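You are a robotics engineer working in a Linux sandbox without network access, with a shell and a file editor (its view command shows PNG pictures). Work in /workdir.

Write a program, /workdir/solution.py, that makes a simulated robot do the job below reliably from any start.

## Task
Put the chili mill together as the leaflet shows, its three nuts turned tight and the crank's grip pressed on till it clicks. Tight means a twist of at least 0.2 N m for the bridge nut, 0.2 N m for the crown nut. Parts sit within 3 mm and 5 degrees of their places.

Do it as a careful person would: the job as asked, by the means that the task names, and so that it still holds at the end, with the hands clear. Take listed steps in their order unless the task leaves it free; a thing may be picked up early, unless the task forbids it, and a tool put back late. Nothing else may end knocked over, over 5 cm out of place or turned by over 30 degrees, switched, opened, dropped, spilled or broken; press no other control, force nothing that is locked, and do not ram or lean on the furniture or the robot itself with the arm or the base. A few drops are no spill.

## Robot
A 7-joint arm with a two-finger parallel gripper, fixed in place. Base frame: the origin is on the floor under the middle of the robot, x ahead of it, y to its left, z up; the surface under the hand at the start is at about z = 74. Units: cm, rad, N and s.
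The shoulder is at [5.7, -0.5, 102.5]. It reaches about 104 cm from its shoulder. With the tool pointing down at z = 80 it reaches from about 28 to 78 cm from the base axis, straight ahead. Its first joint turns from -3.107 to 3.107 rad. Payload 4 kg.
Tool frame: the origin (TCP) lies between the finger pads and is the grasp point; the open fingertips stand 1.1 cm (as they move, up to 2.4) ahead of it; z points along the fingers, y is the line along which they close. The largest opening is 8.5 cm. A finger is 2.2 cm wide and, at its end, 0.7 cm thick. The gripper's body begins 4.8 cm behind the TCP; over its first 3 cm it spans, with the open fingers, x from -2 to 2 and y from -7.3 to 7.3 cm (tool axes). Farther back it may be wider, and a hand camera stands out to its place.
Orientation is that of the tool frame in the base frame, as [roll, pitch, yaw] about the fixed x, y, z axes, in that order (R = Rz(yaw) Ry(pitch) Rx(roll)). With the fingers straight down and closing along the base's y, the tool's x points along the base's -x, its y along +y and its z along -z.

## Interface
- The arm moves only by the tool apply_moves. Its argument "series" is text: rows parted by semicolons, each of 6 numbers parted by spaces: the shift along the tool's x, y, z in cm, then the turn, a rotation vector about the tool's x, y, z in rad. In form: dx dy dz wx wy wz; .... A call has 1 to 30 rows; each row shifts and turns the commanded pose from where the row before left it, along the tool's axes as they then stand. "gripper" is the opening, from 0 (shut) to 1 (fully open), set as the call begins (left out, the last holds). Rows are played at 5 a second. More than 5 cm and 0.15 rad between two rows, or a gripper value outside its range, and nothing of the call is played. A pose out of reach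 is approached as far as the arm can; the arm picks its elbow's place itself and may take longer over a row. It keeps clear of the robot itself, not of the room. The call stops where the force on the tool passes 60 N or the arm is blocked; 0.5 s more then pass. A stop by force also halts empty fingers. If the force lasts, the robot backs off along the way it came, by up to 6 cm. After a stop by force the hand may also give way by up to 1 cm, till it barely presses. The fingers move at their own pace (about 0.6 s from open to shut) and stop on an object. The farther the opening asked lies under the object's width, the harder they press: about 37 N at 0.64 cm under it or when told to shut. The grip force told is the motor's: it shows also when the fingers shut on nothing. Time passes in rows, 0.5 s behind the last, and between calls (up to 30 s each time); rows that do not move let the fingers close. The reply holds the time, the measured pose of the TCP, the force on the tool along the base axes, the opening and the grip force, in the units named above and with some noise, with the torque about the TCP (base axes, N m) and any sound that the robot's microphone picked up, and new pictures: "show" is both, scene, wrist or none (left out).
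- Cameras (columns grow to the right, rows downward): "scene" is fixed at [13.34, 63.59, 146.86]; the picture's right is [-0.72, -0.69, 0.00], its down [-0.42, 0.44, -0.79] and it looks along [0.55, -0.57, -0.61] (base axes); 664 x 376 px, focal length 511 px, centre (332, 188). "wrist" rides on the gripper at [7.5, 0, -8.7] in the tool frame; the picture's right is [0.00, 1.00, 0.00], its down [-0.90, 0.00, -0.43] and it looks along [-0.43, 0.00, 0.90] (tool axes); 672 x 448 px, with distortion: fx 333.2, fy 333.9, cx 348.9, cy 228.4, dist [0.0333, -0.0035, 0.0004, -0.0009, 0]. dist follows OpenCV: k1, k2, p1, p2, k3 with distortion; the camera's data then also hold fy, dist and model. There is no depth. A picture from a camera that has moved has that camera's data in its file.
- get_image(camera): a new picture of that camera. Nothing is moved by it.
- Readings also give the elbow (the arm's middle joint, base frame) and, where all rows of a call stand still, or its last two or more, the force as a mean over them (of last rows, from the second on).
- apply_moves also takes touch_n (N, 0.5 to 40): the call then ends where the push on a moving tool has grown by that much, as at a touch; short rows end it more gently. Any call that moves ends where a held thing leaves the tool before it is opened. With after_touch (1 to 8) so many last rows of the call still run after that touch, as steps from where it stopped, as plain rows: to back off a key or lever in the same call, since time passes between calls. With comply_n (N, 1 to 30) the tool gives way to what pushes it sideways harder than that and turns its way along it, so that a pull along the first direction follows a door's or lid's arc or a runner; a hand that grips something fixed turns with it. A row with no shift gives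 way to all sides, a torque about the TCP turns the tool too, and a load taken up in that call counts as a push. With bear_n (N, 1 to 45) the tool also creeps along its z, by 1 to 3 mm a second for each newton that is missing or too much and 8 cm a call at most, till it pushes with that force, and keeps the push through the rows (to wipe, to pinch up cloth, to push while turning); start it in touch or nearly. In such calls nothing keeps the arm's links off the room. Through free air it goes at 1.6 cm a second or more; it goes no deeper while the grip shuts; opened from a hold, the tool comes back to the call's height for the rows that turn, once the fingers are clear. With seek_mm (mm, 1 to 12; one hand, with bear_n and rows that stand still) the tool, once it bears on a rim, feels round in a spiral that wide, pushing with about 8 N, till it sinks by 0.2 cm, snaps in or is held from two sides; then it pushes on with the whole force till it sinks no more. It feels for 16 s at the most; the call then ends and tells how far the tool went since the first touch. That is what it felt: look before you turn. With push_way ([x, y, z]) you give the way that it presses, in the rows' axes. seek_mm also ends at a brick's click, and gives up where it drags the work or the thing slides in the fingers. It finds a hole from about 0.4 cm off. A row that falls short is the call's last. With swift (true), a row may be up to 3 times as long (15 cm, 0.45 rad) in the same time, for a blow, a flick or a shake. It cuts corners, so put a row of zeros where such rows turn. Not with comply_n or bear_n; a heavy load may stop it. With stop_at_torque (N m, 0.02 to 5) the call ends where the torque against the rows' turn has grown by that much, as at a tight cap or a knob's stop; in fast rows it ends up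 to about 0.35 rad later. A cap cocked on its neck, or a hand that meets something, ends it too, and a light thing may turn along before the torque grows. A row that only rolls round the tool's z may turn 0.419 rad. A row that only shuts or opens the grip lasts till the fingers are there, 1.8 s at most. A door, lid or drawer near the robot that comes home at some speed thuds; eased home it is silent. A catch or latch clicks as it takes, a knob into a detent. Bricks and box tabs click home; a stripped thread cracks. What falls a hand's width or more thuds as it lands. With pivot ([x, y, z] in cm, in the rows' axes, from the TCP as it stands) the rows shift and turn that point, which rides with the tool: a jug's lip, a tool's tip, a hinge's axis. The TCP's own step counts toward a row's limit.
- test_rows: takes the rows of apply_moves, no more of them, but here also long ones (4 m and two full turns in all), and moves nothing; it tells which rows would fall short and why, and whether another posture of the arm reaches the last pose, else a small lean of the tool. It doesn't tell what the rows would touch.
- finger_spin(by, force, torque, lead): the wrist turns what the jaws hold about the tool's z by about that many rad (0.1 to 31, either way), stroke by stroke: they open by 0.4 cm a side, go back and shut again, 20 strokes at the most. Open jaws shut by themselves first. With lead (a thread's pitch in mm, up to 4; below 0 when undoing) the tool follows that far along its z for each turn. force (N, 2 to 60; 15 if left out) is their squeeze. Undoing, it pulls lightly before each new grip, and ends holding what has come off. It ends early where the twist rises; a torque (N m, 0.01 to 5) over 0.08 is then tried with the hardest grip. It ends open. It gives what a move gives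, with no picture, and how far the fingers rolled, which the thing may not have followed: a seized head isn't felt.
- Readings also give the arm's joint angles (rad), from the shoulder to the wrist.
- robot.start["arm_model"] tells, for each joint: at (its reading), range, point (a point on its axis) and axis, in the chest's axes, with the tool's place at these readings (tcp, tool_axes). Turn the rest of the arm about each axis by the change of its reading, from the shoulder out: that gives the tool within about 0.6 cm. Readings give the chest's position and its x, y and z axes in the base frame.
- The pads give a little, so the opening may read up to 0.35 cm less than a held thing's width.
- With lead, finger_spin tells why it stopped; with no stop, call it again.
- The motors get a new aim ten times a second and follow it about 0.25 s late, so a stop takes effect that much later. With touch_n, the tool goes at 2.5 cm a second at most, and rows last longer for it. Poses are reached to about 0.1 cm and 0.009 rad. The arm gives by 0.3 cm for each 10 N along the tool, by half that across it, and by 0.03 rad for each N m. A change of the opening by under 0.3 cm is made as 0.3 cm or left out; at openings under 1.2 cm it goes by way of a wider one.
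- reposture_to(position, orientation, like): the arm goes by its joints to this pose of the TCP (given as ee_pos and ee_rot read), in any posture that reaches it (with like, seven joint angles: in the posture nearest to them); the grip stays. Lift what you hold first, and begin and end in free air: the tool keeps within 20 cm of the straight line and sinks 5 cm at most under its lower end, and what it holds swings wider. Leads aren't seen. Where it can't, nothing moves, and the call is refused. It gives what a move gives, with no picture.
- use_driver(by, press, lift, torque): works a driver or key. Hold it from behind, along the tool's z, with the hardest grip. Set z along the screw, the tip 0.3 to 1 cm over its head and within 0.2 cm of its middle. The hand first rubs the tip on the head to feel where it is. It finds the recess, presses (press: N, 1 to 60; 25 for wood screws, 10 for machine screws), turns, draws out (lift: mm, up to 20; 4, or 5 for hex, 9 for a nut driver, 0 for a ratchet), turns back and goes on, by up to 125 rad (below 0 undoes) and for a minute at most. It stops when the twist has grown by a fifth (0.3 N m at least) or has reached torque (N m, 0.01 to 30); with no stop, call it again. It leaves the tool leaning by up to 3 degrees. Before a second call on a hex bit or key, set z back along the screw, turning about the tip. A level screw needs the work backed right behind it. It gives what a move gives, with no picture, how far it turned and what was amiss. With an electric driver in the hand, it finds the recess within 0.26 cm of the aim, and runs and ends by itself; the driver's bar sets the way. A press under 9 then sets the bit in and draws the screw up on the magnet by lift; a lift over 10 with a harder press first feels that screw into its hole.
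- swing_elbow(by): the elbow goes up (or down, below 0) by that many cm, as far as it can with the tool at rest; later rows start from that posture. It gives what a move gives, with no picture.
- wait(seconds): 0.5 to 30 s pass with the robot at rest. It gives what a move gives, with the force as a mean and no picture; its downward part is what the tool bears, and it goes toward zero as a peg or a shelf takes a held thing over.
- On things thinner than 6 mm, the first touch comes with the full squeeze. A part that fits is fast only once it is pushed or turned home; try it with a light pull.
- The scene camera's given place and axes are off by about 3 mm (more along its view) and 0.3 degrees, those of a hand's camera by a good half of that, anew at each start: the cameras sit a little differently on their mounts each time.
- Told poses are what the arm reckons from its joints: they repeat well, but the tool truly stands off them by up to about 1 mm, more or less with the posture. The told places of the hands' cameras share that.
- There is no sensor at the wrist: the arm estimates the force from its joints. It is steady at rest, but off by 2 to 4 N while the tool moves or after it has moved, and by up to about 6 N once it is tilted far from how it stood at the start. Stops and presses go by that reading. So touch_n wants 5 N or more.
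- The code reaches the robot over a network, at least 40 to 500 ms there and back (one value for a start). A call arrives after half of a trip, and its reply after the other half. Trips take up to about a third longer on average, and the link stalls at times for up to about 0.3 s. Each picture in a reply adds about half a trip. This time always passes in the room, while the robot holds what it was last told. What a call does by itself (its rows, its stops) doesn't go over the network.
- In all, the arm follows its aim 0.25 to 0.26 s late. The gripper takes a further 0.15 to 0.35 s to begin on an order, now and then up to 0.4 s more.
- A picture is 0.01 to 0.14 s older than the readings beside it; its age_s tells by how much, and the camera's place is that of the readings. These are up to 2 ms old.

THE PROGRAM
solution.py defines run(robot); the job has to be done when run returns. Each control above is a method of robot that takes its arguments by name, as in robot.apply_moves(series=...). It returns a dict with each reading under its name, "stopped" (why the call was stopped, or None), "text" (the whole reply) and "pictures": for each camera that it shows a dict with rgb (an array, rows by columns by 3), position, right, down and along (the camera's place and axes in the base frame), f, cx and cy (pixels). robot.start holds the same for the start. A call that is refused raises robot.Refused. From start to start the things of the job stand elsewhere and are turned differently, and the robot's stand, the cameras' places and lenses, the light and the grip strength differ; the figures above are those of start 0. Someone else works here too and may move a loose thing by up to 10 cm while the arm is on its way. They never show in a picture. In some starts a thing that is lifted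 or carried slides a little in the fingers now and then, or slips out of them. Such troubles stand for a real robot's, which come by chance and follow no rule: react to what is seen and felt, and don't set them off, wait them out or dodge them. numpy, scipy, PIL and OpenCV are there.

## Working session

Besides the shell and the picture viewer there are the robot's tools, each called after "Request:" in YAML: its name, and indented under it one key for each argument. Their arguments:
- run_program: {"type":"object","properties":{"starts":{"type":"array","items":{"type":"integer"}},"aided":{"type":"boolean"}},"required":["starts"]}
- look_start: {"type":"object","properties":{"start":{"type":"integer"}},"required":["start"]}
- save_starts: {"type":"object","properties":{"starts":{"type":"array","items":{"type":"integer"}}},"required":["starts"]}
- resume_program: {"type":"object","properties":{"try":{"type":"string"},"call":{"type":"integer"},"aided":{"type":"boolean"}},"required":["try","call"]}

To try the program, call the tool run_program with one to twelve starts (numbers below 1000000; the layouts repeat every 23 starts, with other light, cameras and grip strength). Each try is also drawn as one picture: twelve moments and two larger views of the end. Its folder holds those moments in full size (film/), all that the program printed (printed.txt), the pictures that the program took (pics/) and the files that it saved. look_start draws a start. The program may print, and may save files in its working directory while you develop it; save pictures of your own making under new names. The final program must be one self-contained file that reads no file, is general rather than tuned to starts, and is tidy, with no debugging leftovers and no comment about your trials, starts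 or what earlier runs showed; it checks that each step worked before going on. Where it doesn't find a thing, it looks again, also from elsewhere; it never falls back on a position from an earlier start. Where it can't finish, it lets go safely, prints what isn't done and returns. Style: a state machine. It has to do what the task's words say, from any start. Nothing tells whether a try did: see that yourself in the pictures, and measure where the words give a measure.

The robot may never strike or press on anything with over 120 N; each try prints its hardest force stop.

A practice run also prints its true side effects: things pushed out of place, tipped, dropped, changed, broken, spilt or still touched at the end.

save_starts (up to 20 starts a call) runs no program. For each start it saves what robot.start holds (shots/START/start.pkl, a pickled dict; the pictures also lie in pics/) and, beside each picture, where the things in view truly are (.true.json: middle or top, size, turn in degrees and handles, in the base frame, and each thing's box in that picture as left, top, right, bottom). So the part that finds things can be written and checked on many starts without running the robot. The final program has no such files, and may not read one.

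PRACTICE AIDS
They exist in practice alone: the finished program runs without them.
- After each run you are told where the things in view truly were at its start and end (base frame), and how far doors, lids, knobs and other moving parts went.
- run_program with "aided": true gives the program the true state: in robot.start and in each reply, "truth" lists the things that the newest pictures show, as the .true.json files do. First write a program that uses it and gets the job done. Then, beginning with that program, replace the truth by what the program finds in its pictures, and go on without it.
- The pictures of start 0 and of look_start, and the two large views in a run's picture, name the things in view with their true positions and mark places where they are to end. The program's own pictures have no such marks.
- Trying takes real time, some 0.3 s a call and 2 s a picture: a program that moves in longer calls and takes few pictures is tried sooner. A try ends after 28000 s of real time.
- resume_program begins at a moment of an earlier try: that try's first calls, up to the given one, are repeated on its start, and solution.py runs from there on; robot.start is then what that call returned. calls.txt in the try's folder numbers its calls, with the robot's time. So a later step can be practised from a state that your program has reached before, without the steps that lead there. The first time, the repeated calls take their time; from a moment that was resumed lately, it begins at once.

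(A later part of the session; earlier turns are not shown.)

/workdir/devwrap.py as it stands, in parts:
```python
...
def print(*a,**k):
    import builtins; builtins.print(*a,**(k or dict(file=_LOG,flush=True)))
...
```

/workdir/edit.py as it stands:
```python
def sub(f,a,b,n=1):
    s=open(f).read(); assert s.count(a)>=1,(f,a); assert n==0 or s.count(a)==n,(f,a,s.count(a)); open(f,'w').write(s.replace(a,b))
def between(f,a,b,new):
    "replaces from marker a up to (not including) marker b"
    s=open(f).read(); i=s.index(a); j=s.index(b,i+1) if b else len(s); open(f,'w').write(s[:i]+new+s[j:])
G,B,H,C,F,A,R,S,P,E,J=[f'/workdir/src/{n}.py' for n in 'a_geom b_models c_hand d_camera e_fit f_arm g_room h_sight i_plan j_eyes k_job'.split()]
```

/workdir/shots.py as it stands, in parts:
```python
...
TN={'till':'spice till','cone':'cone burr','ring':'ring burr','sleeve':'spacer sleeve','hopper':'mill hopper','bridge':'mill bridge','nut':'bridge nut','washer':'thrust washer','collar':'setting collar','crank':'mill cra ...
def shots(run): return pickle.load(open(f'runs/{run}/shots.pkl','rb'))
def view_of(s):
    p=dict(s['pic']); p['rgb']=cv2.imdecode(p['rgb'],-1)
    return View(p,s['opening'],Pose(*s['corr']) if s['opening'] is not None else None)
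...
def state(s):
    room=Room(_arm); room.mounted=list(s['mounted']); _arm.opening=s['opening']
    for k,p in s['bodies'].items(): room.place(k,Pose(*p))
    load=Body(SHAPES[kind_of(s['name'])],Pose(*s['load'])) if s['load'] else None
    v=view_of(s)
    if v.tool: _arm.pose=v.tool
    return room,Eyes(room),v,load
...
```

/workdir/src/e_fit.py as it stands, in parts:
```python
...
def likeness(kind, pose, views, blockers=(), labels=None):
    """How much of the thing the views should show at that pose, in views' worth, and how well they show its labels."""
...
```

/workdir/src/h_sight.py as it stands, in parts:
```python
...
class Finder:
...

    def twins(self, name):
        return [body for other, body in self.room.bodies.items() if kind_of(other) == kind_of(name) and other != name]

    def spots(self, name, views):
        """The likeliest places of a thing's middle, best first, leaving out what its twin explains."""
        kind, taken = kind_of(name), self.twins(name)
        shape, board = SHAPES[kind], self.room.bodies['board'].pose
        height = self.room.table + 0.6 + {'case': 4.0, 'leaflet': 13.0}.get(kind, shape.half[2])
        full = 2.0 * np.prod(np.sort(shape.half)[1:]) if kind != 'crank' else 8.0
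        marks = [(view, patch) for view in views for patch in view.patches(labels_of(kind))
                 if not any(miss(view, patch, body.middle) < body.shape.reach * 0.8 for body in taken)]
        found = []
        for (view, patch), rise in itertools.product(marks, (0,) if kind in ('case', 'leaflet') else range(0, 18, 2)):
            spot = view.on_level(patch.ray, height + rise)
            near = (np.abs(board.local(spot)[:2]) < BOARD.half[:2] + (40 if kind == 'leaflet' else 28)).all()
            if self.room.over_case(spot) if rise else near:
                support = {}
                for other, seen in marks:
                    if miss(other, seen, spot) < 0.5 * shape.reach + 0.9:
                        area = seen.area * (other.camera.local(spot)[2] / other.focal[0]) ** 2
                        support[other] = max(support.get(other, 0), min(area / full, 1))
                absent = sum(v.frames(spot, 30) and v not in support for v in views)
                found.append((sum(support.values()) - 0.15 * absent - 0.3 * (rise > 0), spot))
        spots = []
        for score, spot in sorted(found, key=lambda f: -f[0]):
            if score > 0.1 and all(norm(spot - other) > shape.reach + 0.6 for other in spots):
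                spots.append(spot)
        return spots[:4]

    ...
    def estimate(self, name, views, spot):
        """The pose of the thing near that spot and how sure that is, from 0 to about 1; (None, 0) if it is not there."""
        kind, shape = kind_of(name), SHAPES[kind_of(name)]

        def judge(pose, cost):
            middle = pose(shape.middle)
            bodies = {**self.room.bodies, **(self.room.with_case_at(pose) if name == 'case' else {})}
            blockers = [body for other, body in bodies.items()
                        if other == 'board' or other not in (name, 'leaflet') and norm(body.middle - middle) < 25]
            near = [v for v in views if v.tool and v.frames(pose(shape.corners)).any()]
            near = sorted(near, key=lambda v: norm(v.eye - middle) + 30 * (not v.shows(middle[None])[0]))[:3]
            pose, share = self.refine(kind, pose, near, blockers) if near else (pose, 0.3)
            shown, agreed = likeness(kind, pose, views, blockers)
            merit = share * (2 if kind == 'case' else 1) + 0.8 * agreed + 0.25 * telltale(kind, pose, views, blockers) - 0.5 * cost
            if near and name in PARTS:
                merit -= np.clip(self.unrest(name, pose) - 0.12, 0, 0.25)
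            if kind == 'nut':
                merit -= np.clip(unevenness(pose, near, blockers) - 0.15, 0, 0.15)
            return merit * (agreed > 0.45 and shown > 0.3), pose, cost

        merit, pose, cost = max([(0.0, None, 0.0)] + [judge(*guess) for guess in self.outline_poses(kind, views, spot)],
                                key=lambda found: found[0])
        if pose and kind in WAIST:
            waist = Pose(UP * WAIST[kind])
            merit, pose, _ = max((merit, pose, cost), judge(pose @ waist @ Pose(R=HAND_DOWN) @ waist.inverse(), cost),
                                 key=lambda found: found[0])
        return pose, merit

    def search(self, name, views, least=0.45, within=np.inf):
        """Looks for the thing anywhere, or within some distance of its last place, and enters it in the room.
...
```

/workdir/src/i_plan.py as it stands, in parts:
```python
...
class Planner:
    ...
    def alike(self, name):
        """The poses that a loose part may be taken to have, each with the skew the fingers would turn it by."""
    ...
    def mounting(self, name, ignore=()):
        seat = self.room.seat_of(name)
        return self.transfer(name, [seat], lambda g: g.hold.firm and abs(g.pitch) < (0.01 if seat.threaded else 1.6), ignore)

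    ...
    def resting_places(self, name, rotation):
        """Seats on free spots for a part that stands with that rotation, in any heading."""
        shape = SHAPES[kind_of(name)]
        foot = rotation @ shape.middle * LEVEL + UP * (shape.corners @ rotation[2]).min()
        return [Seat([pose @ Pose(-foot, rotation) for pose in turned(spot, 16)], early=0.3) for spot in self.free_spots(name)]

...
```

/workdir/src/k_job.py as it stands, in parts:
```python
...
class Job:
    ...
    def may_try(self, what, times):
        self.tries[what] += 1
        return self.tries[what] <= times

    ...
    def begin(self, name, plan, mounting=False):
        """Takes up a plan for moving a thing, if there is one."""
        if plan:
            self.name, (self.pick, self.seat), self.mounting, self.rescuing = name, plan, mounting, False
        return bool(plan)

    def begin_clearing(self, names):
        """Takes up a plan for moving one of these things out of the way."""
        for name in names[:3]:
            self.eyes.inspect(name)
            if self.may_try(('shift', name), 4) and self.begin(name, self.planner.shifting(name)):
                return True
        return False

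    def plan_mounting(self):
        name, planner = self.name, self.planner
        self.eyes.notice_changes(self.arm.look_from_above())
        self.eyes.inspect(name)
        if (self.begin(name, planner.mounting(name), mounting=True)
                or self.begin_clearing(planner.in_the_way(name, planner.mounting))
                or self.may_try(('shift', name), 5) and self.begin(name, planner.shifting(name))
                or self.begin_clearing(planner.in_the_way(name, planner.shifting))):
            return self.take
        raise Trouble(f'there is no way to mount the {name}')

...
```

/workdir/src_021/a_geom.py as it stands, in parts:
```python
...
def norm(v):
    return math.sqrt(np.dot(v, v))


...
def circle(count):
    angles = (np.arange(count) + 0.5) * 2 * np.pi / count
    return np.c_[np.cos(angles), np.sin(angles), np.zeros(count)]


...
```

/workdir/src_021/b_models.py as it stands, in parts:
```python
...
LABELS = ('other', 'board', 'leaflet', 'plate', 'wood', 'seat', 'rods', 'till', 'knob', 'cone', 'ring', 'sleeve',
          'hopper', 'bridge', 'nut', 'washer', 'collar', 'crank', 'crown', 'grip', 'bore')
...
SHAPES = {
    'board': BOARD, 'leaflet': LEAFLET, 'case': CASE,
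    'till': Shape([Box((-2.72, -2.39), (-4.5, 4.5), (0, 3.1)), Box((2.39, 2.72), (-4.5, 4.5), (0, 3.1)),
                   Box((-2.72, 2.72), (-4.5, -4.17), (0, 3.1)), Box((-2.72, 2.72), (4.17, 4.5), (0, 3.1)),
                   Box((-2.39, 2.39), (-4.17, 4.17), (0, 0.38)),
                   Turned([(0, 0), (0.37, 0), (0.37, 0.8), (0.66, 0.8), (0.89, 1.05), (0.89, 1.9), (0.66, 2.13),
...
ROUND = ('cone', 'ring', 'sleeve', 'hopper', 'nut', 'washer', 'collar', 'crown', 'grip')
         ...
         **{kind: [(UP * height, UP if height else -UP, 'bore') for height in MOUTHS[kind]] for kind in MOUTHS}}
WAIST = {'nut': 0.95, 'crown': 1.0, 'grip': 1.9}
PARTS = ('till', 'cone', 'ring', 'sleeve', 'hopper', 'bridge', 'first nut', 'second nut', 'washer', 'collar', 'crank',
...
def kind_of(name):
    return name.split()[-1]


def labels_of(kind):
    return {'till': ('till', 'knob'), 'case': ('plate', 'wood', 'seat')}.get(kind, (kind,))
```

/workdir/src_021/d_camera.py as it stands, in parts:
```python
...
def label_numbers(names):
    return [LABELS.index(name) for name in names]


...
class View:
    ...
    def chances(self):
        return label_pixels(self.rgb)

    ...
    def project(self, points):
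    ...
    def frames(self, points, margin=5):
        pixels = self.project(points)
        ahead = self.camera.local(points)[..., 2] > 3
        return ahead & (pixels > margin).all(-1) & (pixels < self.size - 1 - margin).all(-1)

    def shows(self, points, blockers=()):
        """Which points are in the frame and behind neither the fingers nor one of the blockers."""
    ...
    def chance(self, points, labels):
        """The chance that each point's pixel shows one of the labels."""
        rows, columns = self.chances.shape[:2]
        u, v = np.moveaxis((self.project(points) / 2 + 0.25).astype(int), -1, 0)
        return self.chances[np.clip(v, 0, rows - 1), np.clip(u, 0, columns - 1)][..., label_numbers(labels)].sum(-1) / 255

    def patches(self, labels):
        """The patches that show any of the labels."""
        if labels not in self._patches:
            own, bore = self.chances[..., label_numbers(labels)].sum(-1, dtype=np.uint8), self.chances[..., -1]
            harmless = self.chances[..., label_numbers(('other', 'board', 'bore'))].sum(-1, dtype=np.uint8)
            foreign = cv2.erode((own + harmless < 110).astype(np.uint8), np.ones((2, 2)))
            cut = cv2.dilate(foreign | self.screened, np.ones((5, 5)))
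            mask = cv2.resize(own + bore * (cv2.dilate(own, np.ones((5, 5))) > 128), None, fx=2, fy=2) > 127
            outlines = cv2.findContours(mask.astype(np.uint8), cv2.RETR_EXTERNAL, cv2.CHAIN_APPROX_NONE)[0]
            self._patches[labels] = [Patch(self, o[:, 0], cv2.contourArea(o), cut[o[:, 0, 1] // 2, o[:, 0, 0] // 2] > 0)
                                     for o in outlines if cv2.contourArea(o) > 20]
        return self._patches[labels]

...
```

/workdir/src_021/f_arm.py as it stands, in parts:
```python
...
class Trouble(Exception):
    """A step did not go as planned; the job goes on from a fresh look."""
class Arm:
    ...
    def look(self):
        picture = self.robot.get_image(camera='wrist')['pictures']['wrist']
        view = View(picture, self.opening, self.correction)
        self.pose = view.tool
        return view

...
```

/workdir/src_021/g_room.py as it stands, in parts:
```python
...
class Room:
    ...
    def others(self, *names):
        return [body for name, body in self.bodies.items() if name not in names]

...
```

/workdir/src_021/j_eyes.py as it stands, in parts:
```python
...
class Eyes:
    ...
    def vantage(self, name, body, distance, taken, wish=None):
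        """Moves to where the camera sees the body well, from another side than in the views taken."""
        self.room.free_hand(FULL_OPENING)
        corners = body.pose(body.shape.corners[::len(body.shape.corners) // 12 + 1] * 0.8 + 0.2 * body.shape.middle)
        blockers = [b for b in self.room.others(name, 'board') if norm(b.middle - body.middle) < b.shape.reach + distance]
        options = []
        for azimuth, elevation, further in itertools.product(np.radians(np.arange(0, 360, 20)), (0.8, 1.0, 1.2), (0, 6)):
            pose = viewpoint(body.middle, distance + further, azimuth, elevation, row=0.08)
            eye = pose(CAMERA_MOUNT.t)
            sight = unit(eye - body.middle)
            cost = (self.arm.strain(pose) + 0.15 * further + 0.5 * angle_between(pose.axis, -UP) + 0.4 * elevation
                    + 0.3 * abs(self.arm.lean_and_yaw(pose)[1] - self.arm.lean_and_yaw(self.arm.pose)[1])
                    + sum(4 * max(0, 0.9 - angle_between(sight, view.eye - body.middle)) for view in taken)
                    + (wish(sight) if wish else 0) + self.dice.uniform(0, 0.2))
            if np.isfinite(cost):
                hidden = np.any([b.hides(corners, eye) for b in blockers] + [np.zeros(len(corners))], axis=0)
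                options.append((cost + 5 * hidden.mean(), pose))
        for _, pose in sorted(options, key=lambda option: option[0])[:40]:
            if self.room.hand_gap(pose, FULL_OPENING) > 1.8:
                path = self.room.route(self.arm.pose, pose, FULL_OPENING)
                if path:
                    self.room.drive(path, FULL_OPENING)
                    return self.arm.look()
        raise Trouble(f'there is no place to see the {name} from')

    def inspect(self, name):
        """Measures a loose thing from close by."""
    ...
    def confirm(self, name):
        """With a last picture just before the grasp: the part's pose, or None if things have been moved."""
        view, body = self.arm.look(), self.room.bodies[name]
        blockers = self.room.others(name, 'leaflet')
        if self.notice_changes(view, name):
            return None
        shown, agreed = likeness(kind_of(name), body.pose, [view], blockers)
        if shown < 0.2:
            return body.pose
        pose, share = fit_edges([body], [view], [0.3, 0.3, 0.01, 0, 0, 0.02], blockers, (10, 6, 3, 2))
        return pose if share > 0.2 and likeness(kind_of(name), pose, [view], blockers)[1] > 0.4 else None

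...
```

```bash
cd /workdir && cat > conf.py <<'E'
"label at the middle of loose parts in odd attitudes, by net"
from shots import *
import multiprocessing as mp
N={v:k for k,v in TN.items()}
def one(run):
    S=shots(run); C=collections.Counter()
    for i,s in enumerate(S[:130]):
        if s['opening'] is None or not s['truth'] or i<8: continue
        ts=[t for t in s['truth'] if N.get(t['name']) in ROUND+('crank',) and t['tilt']>40 and t['centre'][2]<80 and t['name'] not in('mill hopper','crank grip')]
        if not ts: continue
        v=view_of(s)
        for t in ts:
            c=np.array(t['centre']); k=N[t['name']]
            if not v.shows(c[None])[0] or not v.frames(c,20) or norm(c-v.eye)>50: continue
            pts=c+np.r_[circle(6)*0.5,circle(6)[:,[0,2,1]]*0.5]; ch=np.array([v.chance(pts,(l,)).mean() for l in LABELS[:-1]])
            C[k,'near' if norm(c-v.eye)<26 else 'far',LABELS[ch.argmax()]]+=1
    return C
if __name__=='__main__':
    runs=sorted(os.path.basename(d) for p in sys.argv[1:] for d in glob.glob('runs/'+p)); C=sum(mp.Pool(2).map(one,runs,1),collections.Counter())
    for k,d in sorted({(k,d) for k,d,_ in C}): print(k,d,sorted([(n,l) for (a,b,l),n in C.items() if (a,b)==(k,d)],reverse=True))
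E
export OPENBLAS_NUM_THREADS=1; time python conf.py '022_*' '020_*'; cp src/z_weights.py /tmp/zw3.py; python pack.py net4.npz >/dev/null; echo NET4; python conf.py '022_*' '020_*'; cp /tmp/zw3.py src/z_weights.py; sed -n 60,112p train.py | cut -c1-240; ls runs | grep 017; cat scatter.py | cut -c1-200
```

```text
cone far [(29, 'nut'), (11, 'cone')]
cone near [(42, 'cone'), (9, 'nut')]
crank far [(45, 'crank'), (9, 'board'), (8, 'other'), (1, 'hopper'), (1, 'cone')]
crank near [(14, 'crank'), (3, 'plate'), (2, 'other'), (2, 'board'), (1, 'ring')]
nut far [(127, 'nut'), (7, 'cone'), (3, 'rods'), (1, 'wood'), (1, 'hopper')]
nut near [(87, 'nut'), (8, 'cone'), (2, 'hopper'), (1, 'other')]
sleeve far [(8, 'sleeve')]
sleeve near [(15, 'sleeve')]
NET4
cone far [(28, 'cone'), (7, 'nut'), (2, 'rods'), (2, 'crank'), (1, 'leaflet')]
cone near [(51, 'cone')]
crank far [(39, 'crank'), (9, 'other'), (8, 'board'), (6, 'ring'), (1, 'hopper'), (1, 'cone')]
crank near [(12, 'crank'), (4, 'ring'), (3, 'board'), (2, 'plate'), (1, 'other')]
nut far [(79, 'cone'), (52, 'nut'), (4, 'rods'), (1, 'wood'), (1, 'ring'), (1, 'hopper'), (1, 'crank')]
nut near [(63, 'nut'), (30, 'cone'), (2, 'hopper'), (1, 'ring'), (1, 'other'), (1, 'leaflet')]
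sleeve far [(8, 'sleeve')]
sleeve near [(15, 'sleeve')]
CP=np.array([5,1.5,1.5,1,1,1,1.5,1.2,.7,2,1.5,1.5,1,1,2,1,1.2,2,1.2,1.5,1.]); CP/=CP.sum()
def crop(D,spots,c,jit=50):
    i,x,y=spots[c][rng.integers(len(spots[c]))]; im,mean,tag=D[i]
    s=np.exp(rng.normal(0.03,0.2)); a=rng.uniform(0,2*np.pi) if rng.random()<.5 else rng.normal(0,.1)
    A=s*np.array([[np.cos(a),-np.sin(a)],[np.sin(a),np.cos(a)]])@np.diag([rng.choice([-1,1]),1])
    M=np.c_[A,S/2+rng.uniform(-jit,jit,2)-A@[x,y]]
    w=cv2.warpAffine(im,M,(S,S),flags=cv2.INTER_LINEAR,borderMode=cv2.BORDER_REFLECT); n=cv2.warpAffine(im,M,(S,S),flags=cv2.INTER_NEAREST,borderMode=cv2.BORDER_CONSTANT,borderValue=(255,)*4)
    out=cv2.warpAffine(np.ones(im.shape[:2],np.uint8),M,(S,S),flags=cv2.INTER_NEAREST)==0; w[out]=mean
    return w[...,:3].astype(f32),n[...,3].copy(),mean
def sample(D,spots):
    x,l,mean=crop(D,spots,rng.choice(NC,p=CP))
    while rng.random()<0.25:
        c=rng.integers(9,20); x2,l2,m2=crop(D,spots,c,60); m=(l2==c).astype(np.uint8)
        m|=(l2==20)&(cv2.dilate(m,np.ones((13,13),np.uint8))>0)
        al=cv2.GaussianBlur(m.astype(f32),(0,0),0.7)[...,None]; x=x*(1-al)+x2*al*f32((mean/m2)**.7); l[m>0]=l2[m>0]
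    g=np.exp(rng.normal(0,.035,3)+rng.normal(0,.15)).astype(f32)
    if rng.random()<.25:
        f=cv2.resize(rng.normal(0,1,(4,4)).astype(f32),(S,S),interpolation=cv2.INTER_CUBIC); f=np.clip(f*f32(rng.uniform(1,8)),0,1)[...,None]
        x=x*np.exp(f*(f32(rng.uniform(-.6,.7))*np.array([1.1,1,.85],f32)))
    e=np.exp(rng.normal(0,.2)); x=x*(g*f32(e)); mean*=e
    if rng.random()<.4: x=f32(mean)*(x/f32(mean))**f32(np.exp(rng.normal(0,.12)))
    if rng.random()<.3: gr=x.mean(2,keepdims=True); x=gr+(x-gr)*f32(rng.uniform(.75,1.25))
    x=np.clip(x,0,255)
    r=rng.random()
    if r<.3: x=cv2.GaussianBlur(x,(0,0),rng.uniform(.4,1.3))
    elif r<.5: x=x+(x-cv2.GaussianBlur(x,(0,0),1.0))*f32(rng.uniform(0,1.2))
    if rng.random()<.6: x=x+NOISE[rng.integers(64):,rng.integers(64):][:S,:S]*f32(rng.uniform(0,5))
    return prep(np.clip(x,0,255),mean),l[rng.integers(2)::2,rng.integers(2)::2]
NOISE=rng.normal(0,1,(S+64,S+64,3)).astype(f32)
CW=np.zeros(256,f32); CW[:NC]=1.5; CW[:3]=1; CW[3:5]=1; CW[20]=2.5
if __name__=='__main__':
    out,steps,lr=sys.argv[1],int(sys.argv[2]),float(sys.argv[3])
    D,spots=load(sorted(glob.glob('train/*.pkl'))); print(len(D),flush=True)
    P=[]
    for a,b in SPEC: P+=[rng.normal(0,(1.6/(9*a))**.5,(9,a,b)).astype(f32),np.zeros(b,f32)]
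    P+=[rng.normal(0,.15,(20,NC)).astype(f32),np.zeros(NC,f32)]
    if len(sys.argv)>4: z=np.load(sys.argv[4]); P=[z[f'arr_{i}'] for i in range(len(P))]
    ST=[{} for p in P[::2]]; t0=time.time(); conf=np.zeros((NC,NC)); tot=[]; gn=None
    for t in range(1,steps+1):
        if t%2500==0 and t<steps-500: del D,spots; D,spots=load(sorted(glob.glob('train/*.pkl')))
        X=np.zeros((B,S//2+2,S//2+2,12),f32); L=np.full((B,S//2+2,S//2+2),255,np.uint8)
        for k in range(B): X[k,1:-1,1:-1],L[k,1:-1,1:-1]=sample(D,spots)
        z,I,A=forward(P,X); L=L.ravel(); w=CW[L]; lab=np.minimum(L,NC-1); ar=np.arange(len(L))
        zt=np.ascontiguousarray(z.T); zt-=zt.max(0); np.maximum(zt,-25,out=zt); np.exp(zt,out=zt); zt/=zt.sum(0)
        tot.append(float(-(np.log(zt[lab,ar])*w).sum()/w.sum()))
        if t%10==0: k=w>0; np.add.at(conf,(lab[k],zt.argmax(0)[k]),1)
        zt[lab,ar]-=1; zt*=w/f32(len(L)); G=backward(P,I,A,np.ascontiguousarray(zt.T))
        n=np.sqrt(sum(float((g*g).sum()) for g in G)); gn=n if gn is None else .98*gn+.02*min(n,2*gn); sc=min(1,1.3*gn/n)
        r=lr*min(t/200,1)*min(1,max(0.01,(1-t/steps)/0.7))
        for i,st in enumerate(ST):
            W,b=P[2*i],P[2*i+1]; g=np.r_[G[2*i].reshape(-1,len(b)),G[2*i+1][None]]*f32(sc)
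            if not st: st.update(L=g@g.T,R=g.T@g,m=0*g,v=0*g,U=np.linalg.eigh(g@g.T)[1][:,::-1].copy(),V=np.linalg.eigh(g.T@g)[1][:,::-1].copy()); continue
            st['m']+=f32(.07)*(g-st['m']); U,V=st['U'],st['V']; q=U.T@g@V; st['v']+=f32(.01)*(q*q-st['v'])
017_start100
017_start101
017_start102
017_start103
017_start104
017_start105
017_start106
017_start107
017_start108
017_start109
017_start110
017_start111

def run(robot):
    j=_J['job']=Job(_Rob(robot)); rng=np.random.default_rng(int(abs(robot.start['pictures']['wrist']['cx'])*1000)%100000)
    room,eyes,pl=j.room,j.eyes,j.planner
    def follow_truth(name,near):
        ts=[t for t in _J.get('truth') or [] if t['name']==_TN[kind_of(name)]]
        if kind_of(name)=='nut':
            o=room.bodies.get('first nut' if name=='second nut' else 'second nut')
            ts=[t for t in ts if o is None or norm(o.middle-t['centre'])>1.0]
        if ts:
            t=min(ts,key=lambda t:norm(np.array(t['centre'])-near)); b=room.bodies.get(name); R=b.pose.R if b else np.eye(3)
            room.place(name,Pose(np.array(t['centre'])-R@SHAPES[kind_of(name)].middle,R)); log('  truth',t)
    def views(name,n):
        vs=[]; _J['state']='scatter'
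        for k in range(n):
            b=room.bodies[name]
            try: vs.append(eyes.vantage(name,b,rng.uniform(13,24)+0.8*b.shape.reach,vs[-2:],lambda s:2*rng.random()))
            except Trouble as e: log('!!',e); break
            follow_truth(name,b.middle)
    try:
        j.survey(); j.locate_case()
        names=[n for n in PARTS if n!='grip']; names=list(rng.permutation(names))+['grip']
        for name in map(str,names):
            if name not in room.bodies: continue
            try:
                j.name=name; _J['state']='plan_mounting'; eyes.inspect(name); plan=None
                for k in range(3):
                    a=rng.choice([-1,1])*np.radians(rng.uniform(75,135) if k<2 else 80)
                    rot=turn([0,a,0]) if kind_of(name) in ROUND or k==2 else turn(np.array([0.6*rng.choice([-1,1])*rng.uniform(.7,1.6),0.6*a,0]))
                    if name=='grip': rot=np.eye(3) if rng.random()<.5 else HAND_DOWN
                    seats=pl.resting_places(name,rot)
                    for s in seats: s.early=6.0 if kind_of(name) in ('till','bridge','crank','hopper') or abs(a)>1.9 else 2.0
                    plan=pl.transfer(name,[seats[rng.integers(len(seats))]],lambda g:abs(g.pitch)>0.5 and g.hold.firm) if seats else None
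                    if plan: break
                if plan:
                    j.begin(name,plan); st=j.take
                    while st not in (j.choose,j.locate_case): st=st()
            except Trouble as e:
                log('!! T',e)
                try: j.empty_hand(); room.back_off()
                except Trouble: pass
            j.load=None
            if name not in room.bodies: room.place(name,j.origin)
            _J['state']='scatter'; eyes.arm.look_from_above(); follow_truth(name,room.bodies[name].middle)
            views(name,6 if kind_of(name)=='nut' else 4)
        _J['state']='survey'; eyes.overlook([(-22,-14),(0,-14),(22,-14),(22,6),(0,6),(-22,6),(-12,-27),(12,-27)]); eyes.arm.look_from_above()
    except Exception: log(_tb.format_exc()); print('CRASH')
    finally: _pk.dump(_SHOTS,open('shots.pkl','wb')); log('cpu',_tm.process_time())
real	0m13.304s
user	0m21.412s
sys	0m1.920s
```

```bash
cd /workdir && python - <<'E'
from edit import *
sub(B,"""WAIST = {""","""LOOK_ALIKE = {'cone': 'nut', 'nut': 'cone'}
WAIST = {""")
sub(C,"""    def patches(self, labels):
""","""    def expect(self, kind, point):
        \"\"\"Gives the label of that kind to whatever, round the point, is labelled as its look-alike.\"\"\"
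        if kind in LOOK_ALIKE:
            own, other = label_numbers((kind, LOOK_ALIKE[kind]))
            (u, v), (rows, columns) = self.project(point) / 2, np.indices(self.chances.shape[:2])
            near = np.hypot(columns - u, rows - v) < (SHAPES[kind].reach + 1.2) * self.focal[0] / norm(point - self.eye) / 2
            self.chances[near, own] += self.chances[near, other]
            self.chances[near, other] = 0
            self._patches.clear()
        return self

    def patches(self, labels):
""")
sub(S,"""    def twins(self, name):
        return [body for other, body in self.room.bodies.items() if kind_of(other) == kind_of(name) and other != name]

    def spots(self, name, views):
        \"\"\"The likeliest places of a thing's middle, best first, leaving out what its twin explains.\"\"\"
        kind, taken = kind_of(name), self.twins(name)
""","""    def twins(self, name, alike=()):
        return [body for other, body in self.room.bodies.items() if kind_of(other) in (kind_of(name), *alike) and other != name]

    def spots(self, name, views, alike=()):
        \"\"\"The likeliest places of a thing's middle, best first, leaving out what its twins explain.

        alike are the kinds that it may have been mistaken for.
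        \"\"\"
        kind, taken = kind_of(name), self.twins(name, alike)
""")
sub(S,"for view in views for patch in view.patches(labels_of(kind))\n                 if not any(miss","for view in views for patch in view.patches(labels_of(kind) + alike)\n                 if not any(miss")
sub(S,"""            return merit * (agreed > 0.45 and shown > 0.3), pose, cost""","""            return merit * (agreed > 0.45 and shown > 0.3 and norm(middle - spot) < shape.reach + 8), pose, cost""")
sub(E,"""        shape = SHAPES[kind_of(name)]
        for spot in self.finder.spots(name, views)[:3]:
""","""        kind, shape = kind_of(name), SHAPES[kind_of(name)]
        for spot in self.finder.spots(name, views, (LOOK_ALIKE[kind],) if kind in LOOK_ALIKE else ())[:3]:
""")
sub(E,"""                    return self.arm.look()
        raise Trouble(f'there is no place to see""","""                    return self.arm.look().expect(kind_of(name), body.middle)
        raise Trouble(f'there is no place to see""")
sub(E,"""        view, body = self.arm.look(), self.room.bodies[name]
        blockers = self.room.others(name, 'leaflet')
""","""        body, blockers = self.room.bodies[name], self.room.others(name, 'leaflet')
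        view = self.arm.look().expect(kind_of(name), body.middle)
""")
sub(J,"""        self.eyes.inspect(name)
        if (self.begin(name, planner.mounting(name), mounting=True)""","""        try:
            self.eyes.inspect(name)
        except Trouble:
            del self.room.bodies[name]
            raise
        if (self.begin(name, planner.mounting(name), mounting=True)""")
sub(J,"self.may_try(('shift', name), 5) and","self.may_try(('shift', name), 8) and")
E
python names.py; cat > t11.py <<'E'
from shots import *
S=shots('022_start185'); p=np.array([58.9,48.3,75.2]); k=[i for i,s in enumerate(S) if s['tag']=='survey' and s['mounted']][:15]; vs=[view_of(S[i]) for i in k]
room,eyes,v,_=state(S[k[-1]]); print('spots',eyes.finder.spots('cone',vs,('nut',)))
cl=[v.expect('cone',p) for v in vs if v.tool and v.shows(p[None])[0]]; print(len(cl),eyes.finder.search('cone',cl),room.bodies['cone'].middle,room.bodies['cone'].pose.axis)
S=shots('022_start192'); k=53
room,eyes,v,_=state(S[k]); b=room.bodies['cone']; bl=room.others('cone','leaflet'); v.expect('cone',b.middle); print(likeness('cone',b.pose,[v],bl))
S=shots('022_start193'); k=[i for i,s in enumerate(S) if s['tag']=='survey' and s['n']>60][:7]; vs=[view_of(S[i]) for i in k]; room,eyes,v,_=state(S[k[-1]]); del room.bodies['first nut']
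print(eyes.finder.search('first nut',vs),eyes.finder.spots('first nut',vs),eyes.finder.spots('first nut',vs,('cone',)))
E
export OPENBLAS_NUM_THREADS=1; python t11.py; cat tsurvey.py | cut -c1-200 | head -30; tail -3 ts_a.log | cut -c1-200
```

```text
undefined set()
no attr {'SIGHT', 'CELL'}
unused set()
spots [array([58.985, 47.193, 76.2  ])]
5 True [58.783 48.493 75.261] [ 0.529  0.819 -0.222]
(np.float64(1.0), 0.8301341589267284)
False [array([ 57.713, -16.497,  75.35 ]), array([62.305, 24.671, 75.35 ])] [array([ 57.932, -17.437,  75.35 ])]
from labels import *
def perr(kind,p,q):
    sh=SHAPES[kind]; d=norm(p(sh.middle)-q(sh.middle))
    a=angle_between(p.axis,q.axis)
    if kind in EITHER_WAY_UP: a=min(a,np.pi-a)
    if kind not in ROUND:
        b=angle_between(p.R[:,0],q.R[:,0]); a=max(a,min(b,np.pi-b) if kind=='bridge' else b)
    return d,np.degrees(a)
if __name__=='__main__':
  for r in [RUNS[i] for i in eval(sys.argv[1])]:
    t0=time.time(); T,vs=load_data(r); P=unpack(pickle.load(open(f'runs/{r}/poses.pkl','rb'))[3]); n=int(r.split('start')[1])
    s=pickle.load(open(f'shots/{n}/start.pkl','rb')); first=[View(s['pictures']['scene']),View(s['pictures']['wrist'],8.5)]
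    b0=find_board(first,74); c=camera_correction(vs[:6])
    for v in vs[:6]: v.camera=v.told@c
    views=vs[:6]+first[:1]; room=Room(None); b=find_board(vs[:6],74); b,sh=fit_edges([Body(BOARD,b)],vs[:6],[1,1,.3,0,0,.05],reaches=(12,8,4,2)); room.bodies['board']=Body(BOARD,b); F=Finder(room)
    out=[f"board0 {perr('board',b0,P['board'])[0]:.0f}" if b0 else 'NOBOARD','board %.2f %.1f'%perr('board',b,P['board'])]; worst=[0,0]
    for name in ('leaflet','case')+PARTS:
        k=kind_of(name)
        if not F.search(name,views): out.append(name+' MISSING'); continue
        d,a=min(perr(k,room.bodies[name].pose,P[q]) for q in (['nutA','nutB'] if k=='nut' else [k]))
        if d>(0.25 if k!='leaflet' else 1.5) or a>6: out.append(f'{name} {d:.2f} {a:.0f}')
    print(r,f'{time.time()-t0:.1f}s','; '.join(out),flush=True)
010_start9 5.5s board0 1; board 0.21 0.1; till 0.42 0; first nut 0.37 16
010_start10 5.5s board0 1; board 0.13 0.0; leaflet MISSING; first nut 0.32 18; second nut 0.40 42; crown 0.30 0
010_start11 5.7s board0 0; board 0.16 0.3; second nut 0.46 37
```

```bash
cd /workdir && ls && cat build.sh && wc -l src/*.py
```

```text
__pycache__
_quick.py
_res.py
bench.py
build.sh
chk.py
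chk2.py
collect.py
conf.py
cs.py
ctx.sh
dev.py
devwrap.py
e1.py
edit.py
flip.py
handeye.py
he0.npy
he_all.pkl
he_all.py
inhand.py
l0.log
l1.log
labels.py
labels18.log
labels2.py
lg.sh
lib0.py
m1.py
m2.py
m3.py
measure.py
moves.py
names.py
net1.npz
net2.npz
net3.npz
net4.npz
pack.py
pics
poses.py
render.py
res.py
runs
scatter.py
sheet.py
shots
shots.py
showlab.py
solution.py
src
src_015
src_018
src_019
src_020
src_021
start0
t1.py
t10.py
t11.py
t2.py
t3.py
t4.py
t5.py
t6.py
t7.py
t8.py
t9.py
tinhand.py
tmiss.py
tp_a.log
tp_b.log
tplan.py
train
train.py
train1.log
train2.log
train3.log
train4.log
truth.py
ts_a.log
ts_b.log
tsurvey.py
un.py
v
waittrain.sh
z_weights_net2.py
z_weights_net3.py
#!/bin/sh
cd /workdir
if [ "$1" = final ]; then cat src/*.py > solution.py; else cat src/*.py devwrap.py $1 > solution.py; fi
python -m py_compile solution.py && wc solution.py
   311 src/a_geom.py
    78 src/b_models.py
    54 src/c_hand.py
   191 src/d_camera.py
   190 src/e_fit.py
   130 src/f_arm.py
   209 src/g_room.py
   181 src/h_sight.py
   316 src/i_plan.py
   242 src/j_eyes.py
   431 src/k_job.py
   934 src/z_weights.py
  3267 total
```

```bash
cd /workdir && export OPENBLAS_NUM_THREADS=1 && python names.py; ./build.sh final && rm -rf src_023 && cp -r src src_023 && diff -r src_021 src | grep -v '^Only' | head -200
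```

```text
undefined set()
no attr {'CELL', 'SIGHT'}
unused set()
  3267  15051 232348 solution.py
diff -r src_021/b_models.py src/b_models.py
66a67
> LOOK_ALIKE = {'cone': 'nut', 'nut': 'cone'}
diff -r src_021/d_camera.py src/d_camera.py
141a142,152
>     def expect(self, kind, point):
>         """Gives the label of that kind to whatever, round the point, is labelled as its look-alike."""
>         if kind in LOOK_ALIKE:
>             own, other = label_numbers((kind, LOOK_ALIKE[kind]))
>             (u, v), (rows, columns) = self.project(point) / 2, np.indices(self.chances.shape[:2])
>             near = np.hypot(columns - u, rows - v) < (SHAPES[kind].reach + 1.2) * self.focal[0] / norm(point - self.eye) / 2
>             self.chances[near, own] += self.chances[near, other]
>             self.chances[near, other] = 0
>             self._patches.clear()
>         return self
> 
diff -r src_021/e_fit.py src/e_fit.py
179a180,190
> 
> 
> def unevenness(pose, views, blockers):
>     """How much the tone varies across the face of a nut that would be plain at that pose."""
>     rings, spreads = pose([circle(24) * radius + UP * 1.5 for radius in np.arange(0.55, 1.16, 0.1)]), [0.0]
>     for view in views:
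>         spokes = view.shows(rings.reshape(-1, 3), blockers).reshape(rings.shape[:2]).all(0)
>         if spokes.sum() > 8 and unit(view.eye - pose.t) @ pose.axis > 0.5:
>             tones = cv2.remap(view.tones, view.project(rings).astype(np.float32), None, cv2.INTER_LINEAR).mean(-1)
>             spreads.append(np.percentile(np.ptp(tones, axis=0)[spokes], 80))
>     return sum(spreads) / max(1, len(spreads) - 1)
diff -r src_021/h_sight.py src/h_sight.py
34,35c34,35
<     def twins(self, name):
<         return [body for other, body in self.room.bodies.items() if kind_of(other) == kind_of(name) and other != name]
---
>     def twins(self, name, alike=()):
>         return [body for other, body in self.room.bodies.items() if kind_of(other) in (kind_of(name), *alike) and other != name]
37,39c37,42
<     def spots(self, name, views):
<         """The likeliest places of a thing's middle, best first, leaving out what its twin explains."""
<         kind, taken = kind_of(name), self.twins(name)
---
>     def spots(self, name, views, alike=()):
>         """The likeliest places of a thing's middle, best first, leaving out what its twins explain.
> 
>         alike are the kinds that it may have been mistaken for.
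>         """
>         kind, taken = kind_of(name), self.twins(name, alike)
43c46
<         marks = [(view, patch) for view in views for patch in view.patches(labels_of(kind))
---
>         marks = [(view, patch) for view in views for patch in view.patches(labels_of(kind) + alike)
126c129
<                 return level, max(agreed, share) + 0.04
---
>                 return level, max(agreed, share - rests * max(0, abs(drop) - 0.12)) + 0.04
151c154,156
<             return merit * (agreed > 0.45 and shown > 0.3), pose, cost
---
>             if kind == 'nut':
>                 merit -= np.clip(unevenness(pose, near, blockers) - 0.15, 0, 0.15)
>             return merit * (agreed > 0.45 and shown > 0.3 and norm(middle - spot) < shape.reach + 8), pose, cost
diff -r src_021/i_plan.py src/i_plan.py
21c21
<     'cone': round_hold(0.95, 2.0, 3.2, 2.7),
---
>     'cone': round_hold(0.95, 2.0, 3.2, 2.7) + [Hold((0, 0, 3.15), 1.9, (0, 0), (-1.15, 0.05), cost=1.0)],
24c24,25
<     'hopper': [Hold((0, 4.44, 5.3), 0.48, (0, 0), (-0.7, 0.5), roll=0.035)],
---
>     'hopper': [Hold((0, 4.44, 5.3), 0.48, (0, 0), (-0.7, 0.5), roll=0.035),
>                Hold((0, 0, 0.5), 6.04, (0, 0), (-0.5, 1.1), cost=1.0, firm=False)],
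26c27
<     'nut': round_hold(1.33, 0.4, 1.5, 1.1),
---
>     'nut': round_hold(1.33, 0.4, 1.5, 1.1) + [Hold((0, 0, 0.15), 2.66, (0, 0), (0.25, 1.35), cost=1.0, firm=False)],
diff -r src_021/j_eyes.py src/j_eyes.py
74,75c74,75
<         shape = SHAPES[kind_of(name)]
<         for spot in self.finder.spots(name, views)[:3]:
---
>         kind, shape = kind_of(name), SHAPES[kind_of(name)]
>         for spot in self.finder.spots(name, views, (LOOK_ALIKE[kind],) if kind in LOOK_ALIKE else ())[:3]:
105c105
<                     return self.arm.look()
---
>                     return self.arm.look().expect(kind_of(name), body.middle)
154,155c154,155
<         view, body = self.arm.look(), self.room.bodies[name]
<         blockers = self.room.others(name, 'leaflet')
---
>         body, blockers = self.room.bodies[name], self.room.others(name, 'leaflet')
>         view = self.arm.look().expect(kind_of(name), body.middle)
diff -r src_021/k_job.py src/k_job.py
88c88,92
<         self.eyes.inspect(name)
---
>         try:
>             self.eyes.inspect(name)
>         except Trouble:
>             del self.room.bodies[name]
>             raise
91c95
<                 or self.may_try(('shift', name), 5) and self.begin(name, planner.shifting(name))
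---
>                 or self.may_try(('shift', name), 8) and self.begin(name, planner.shifting(name))
```

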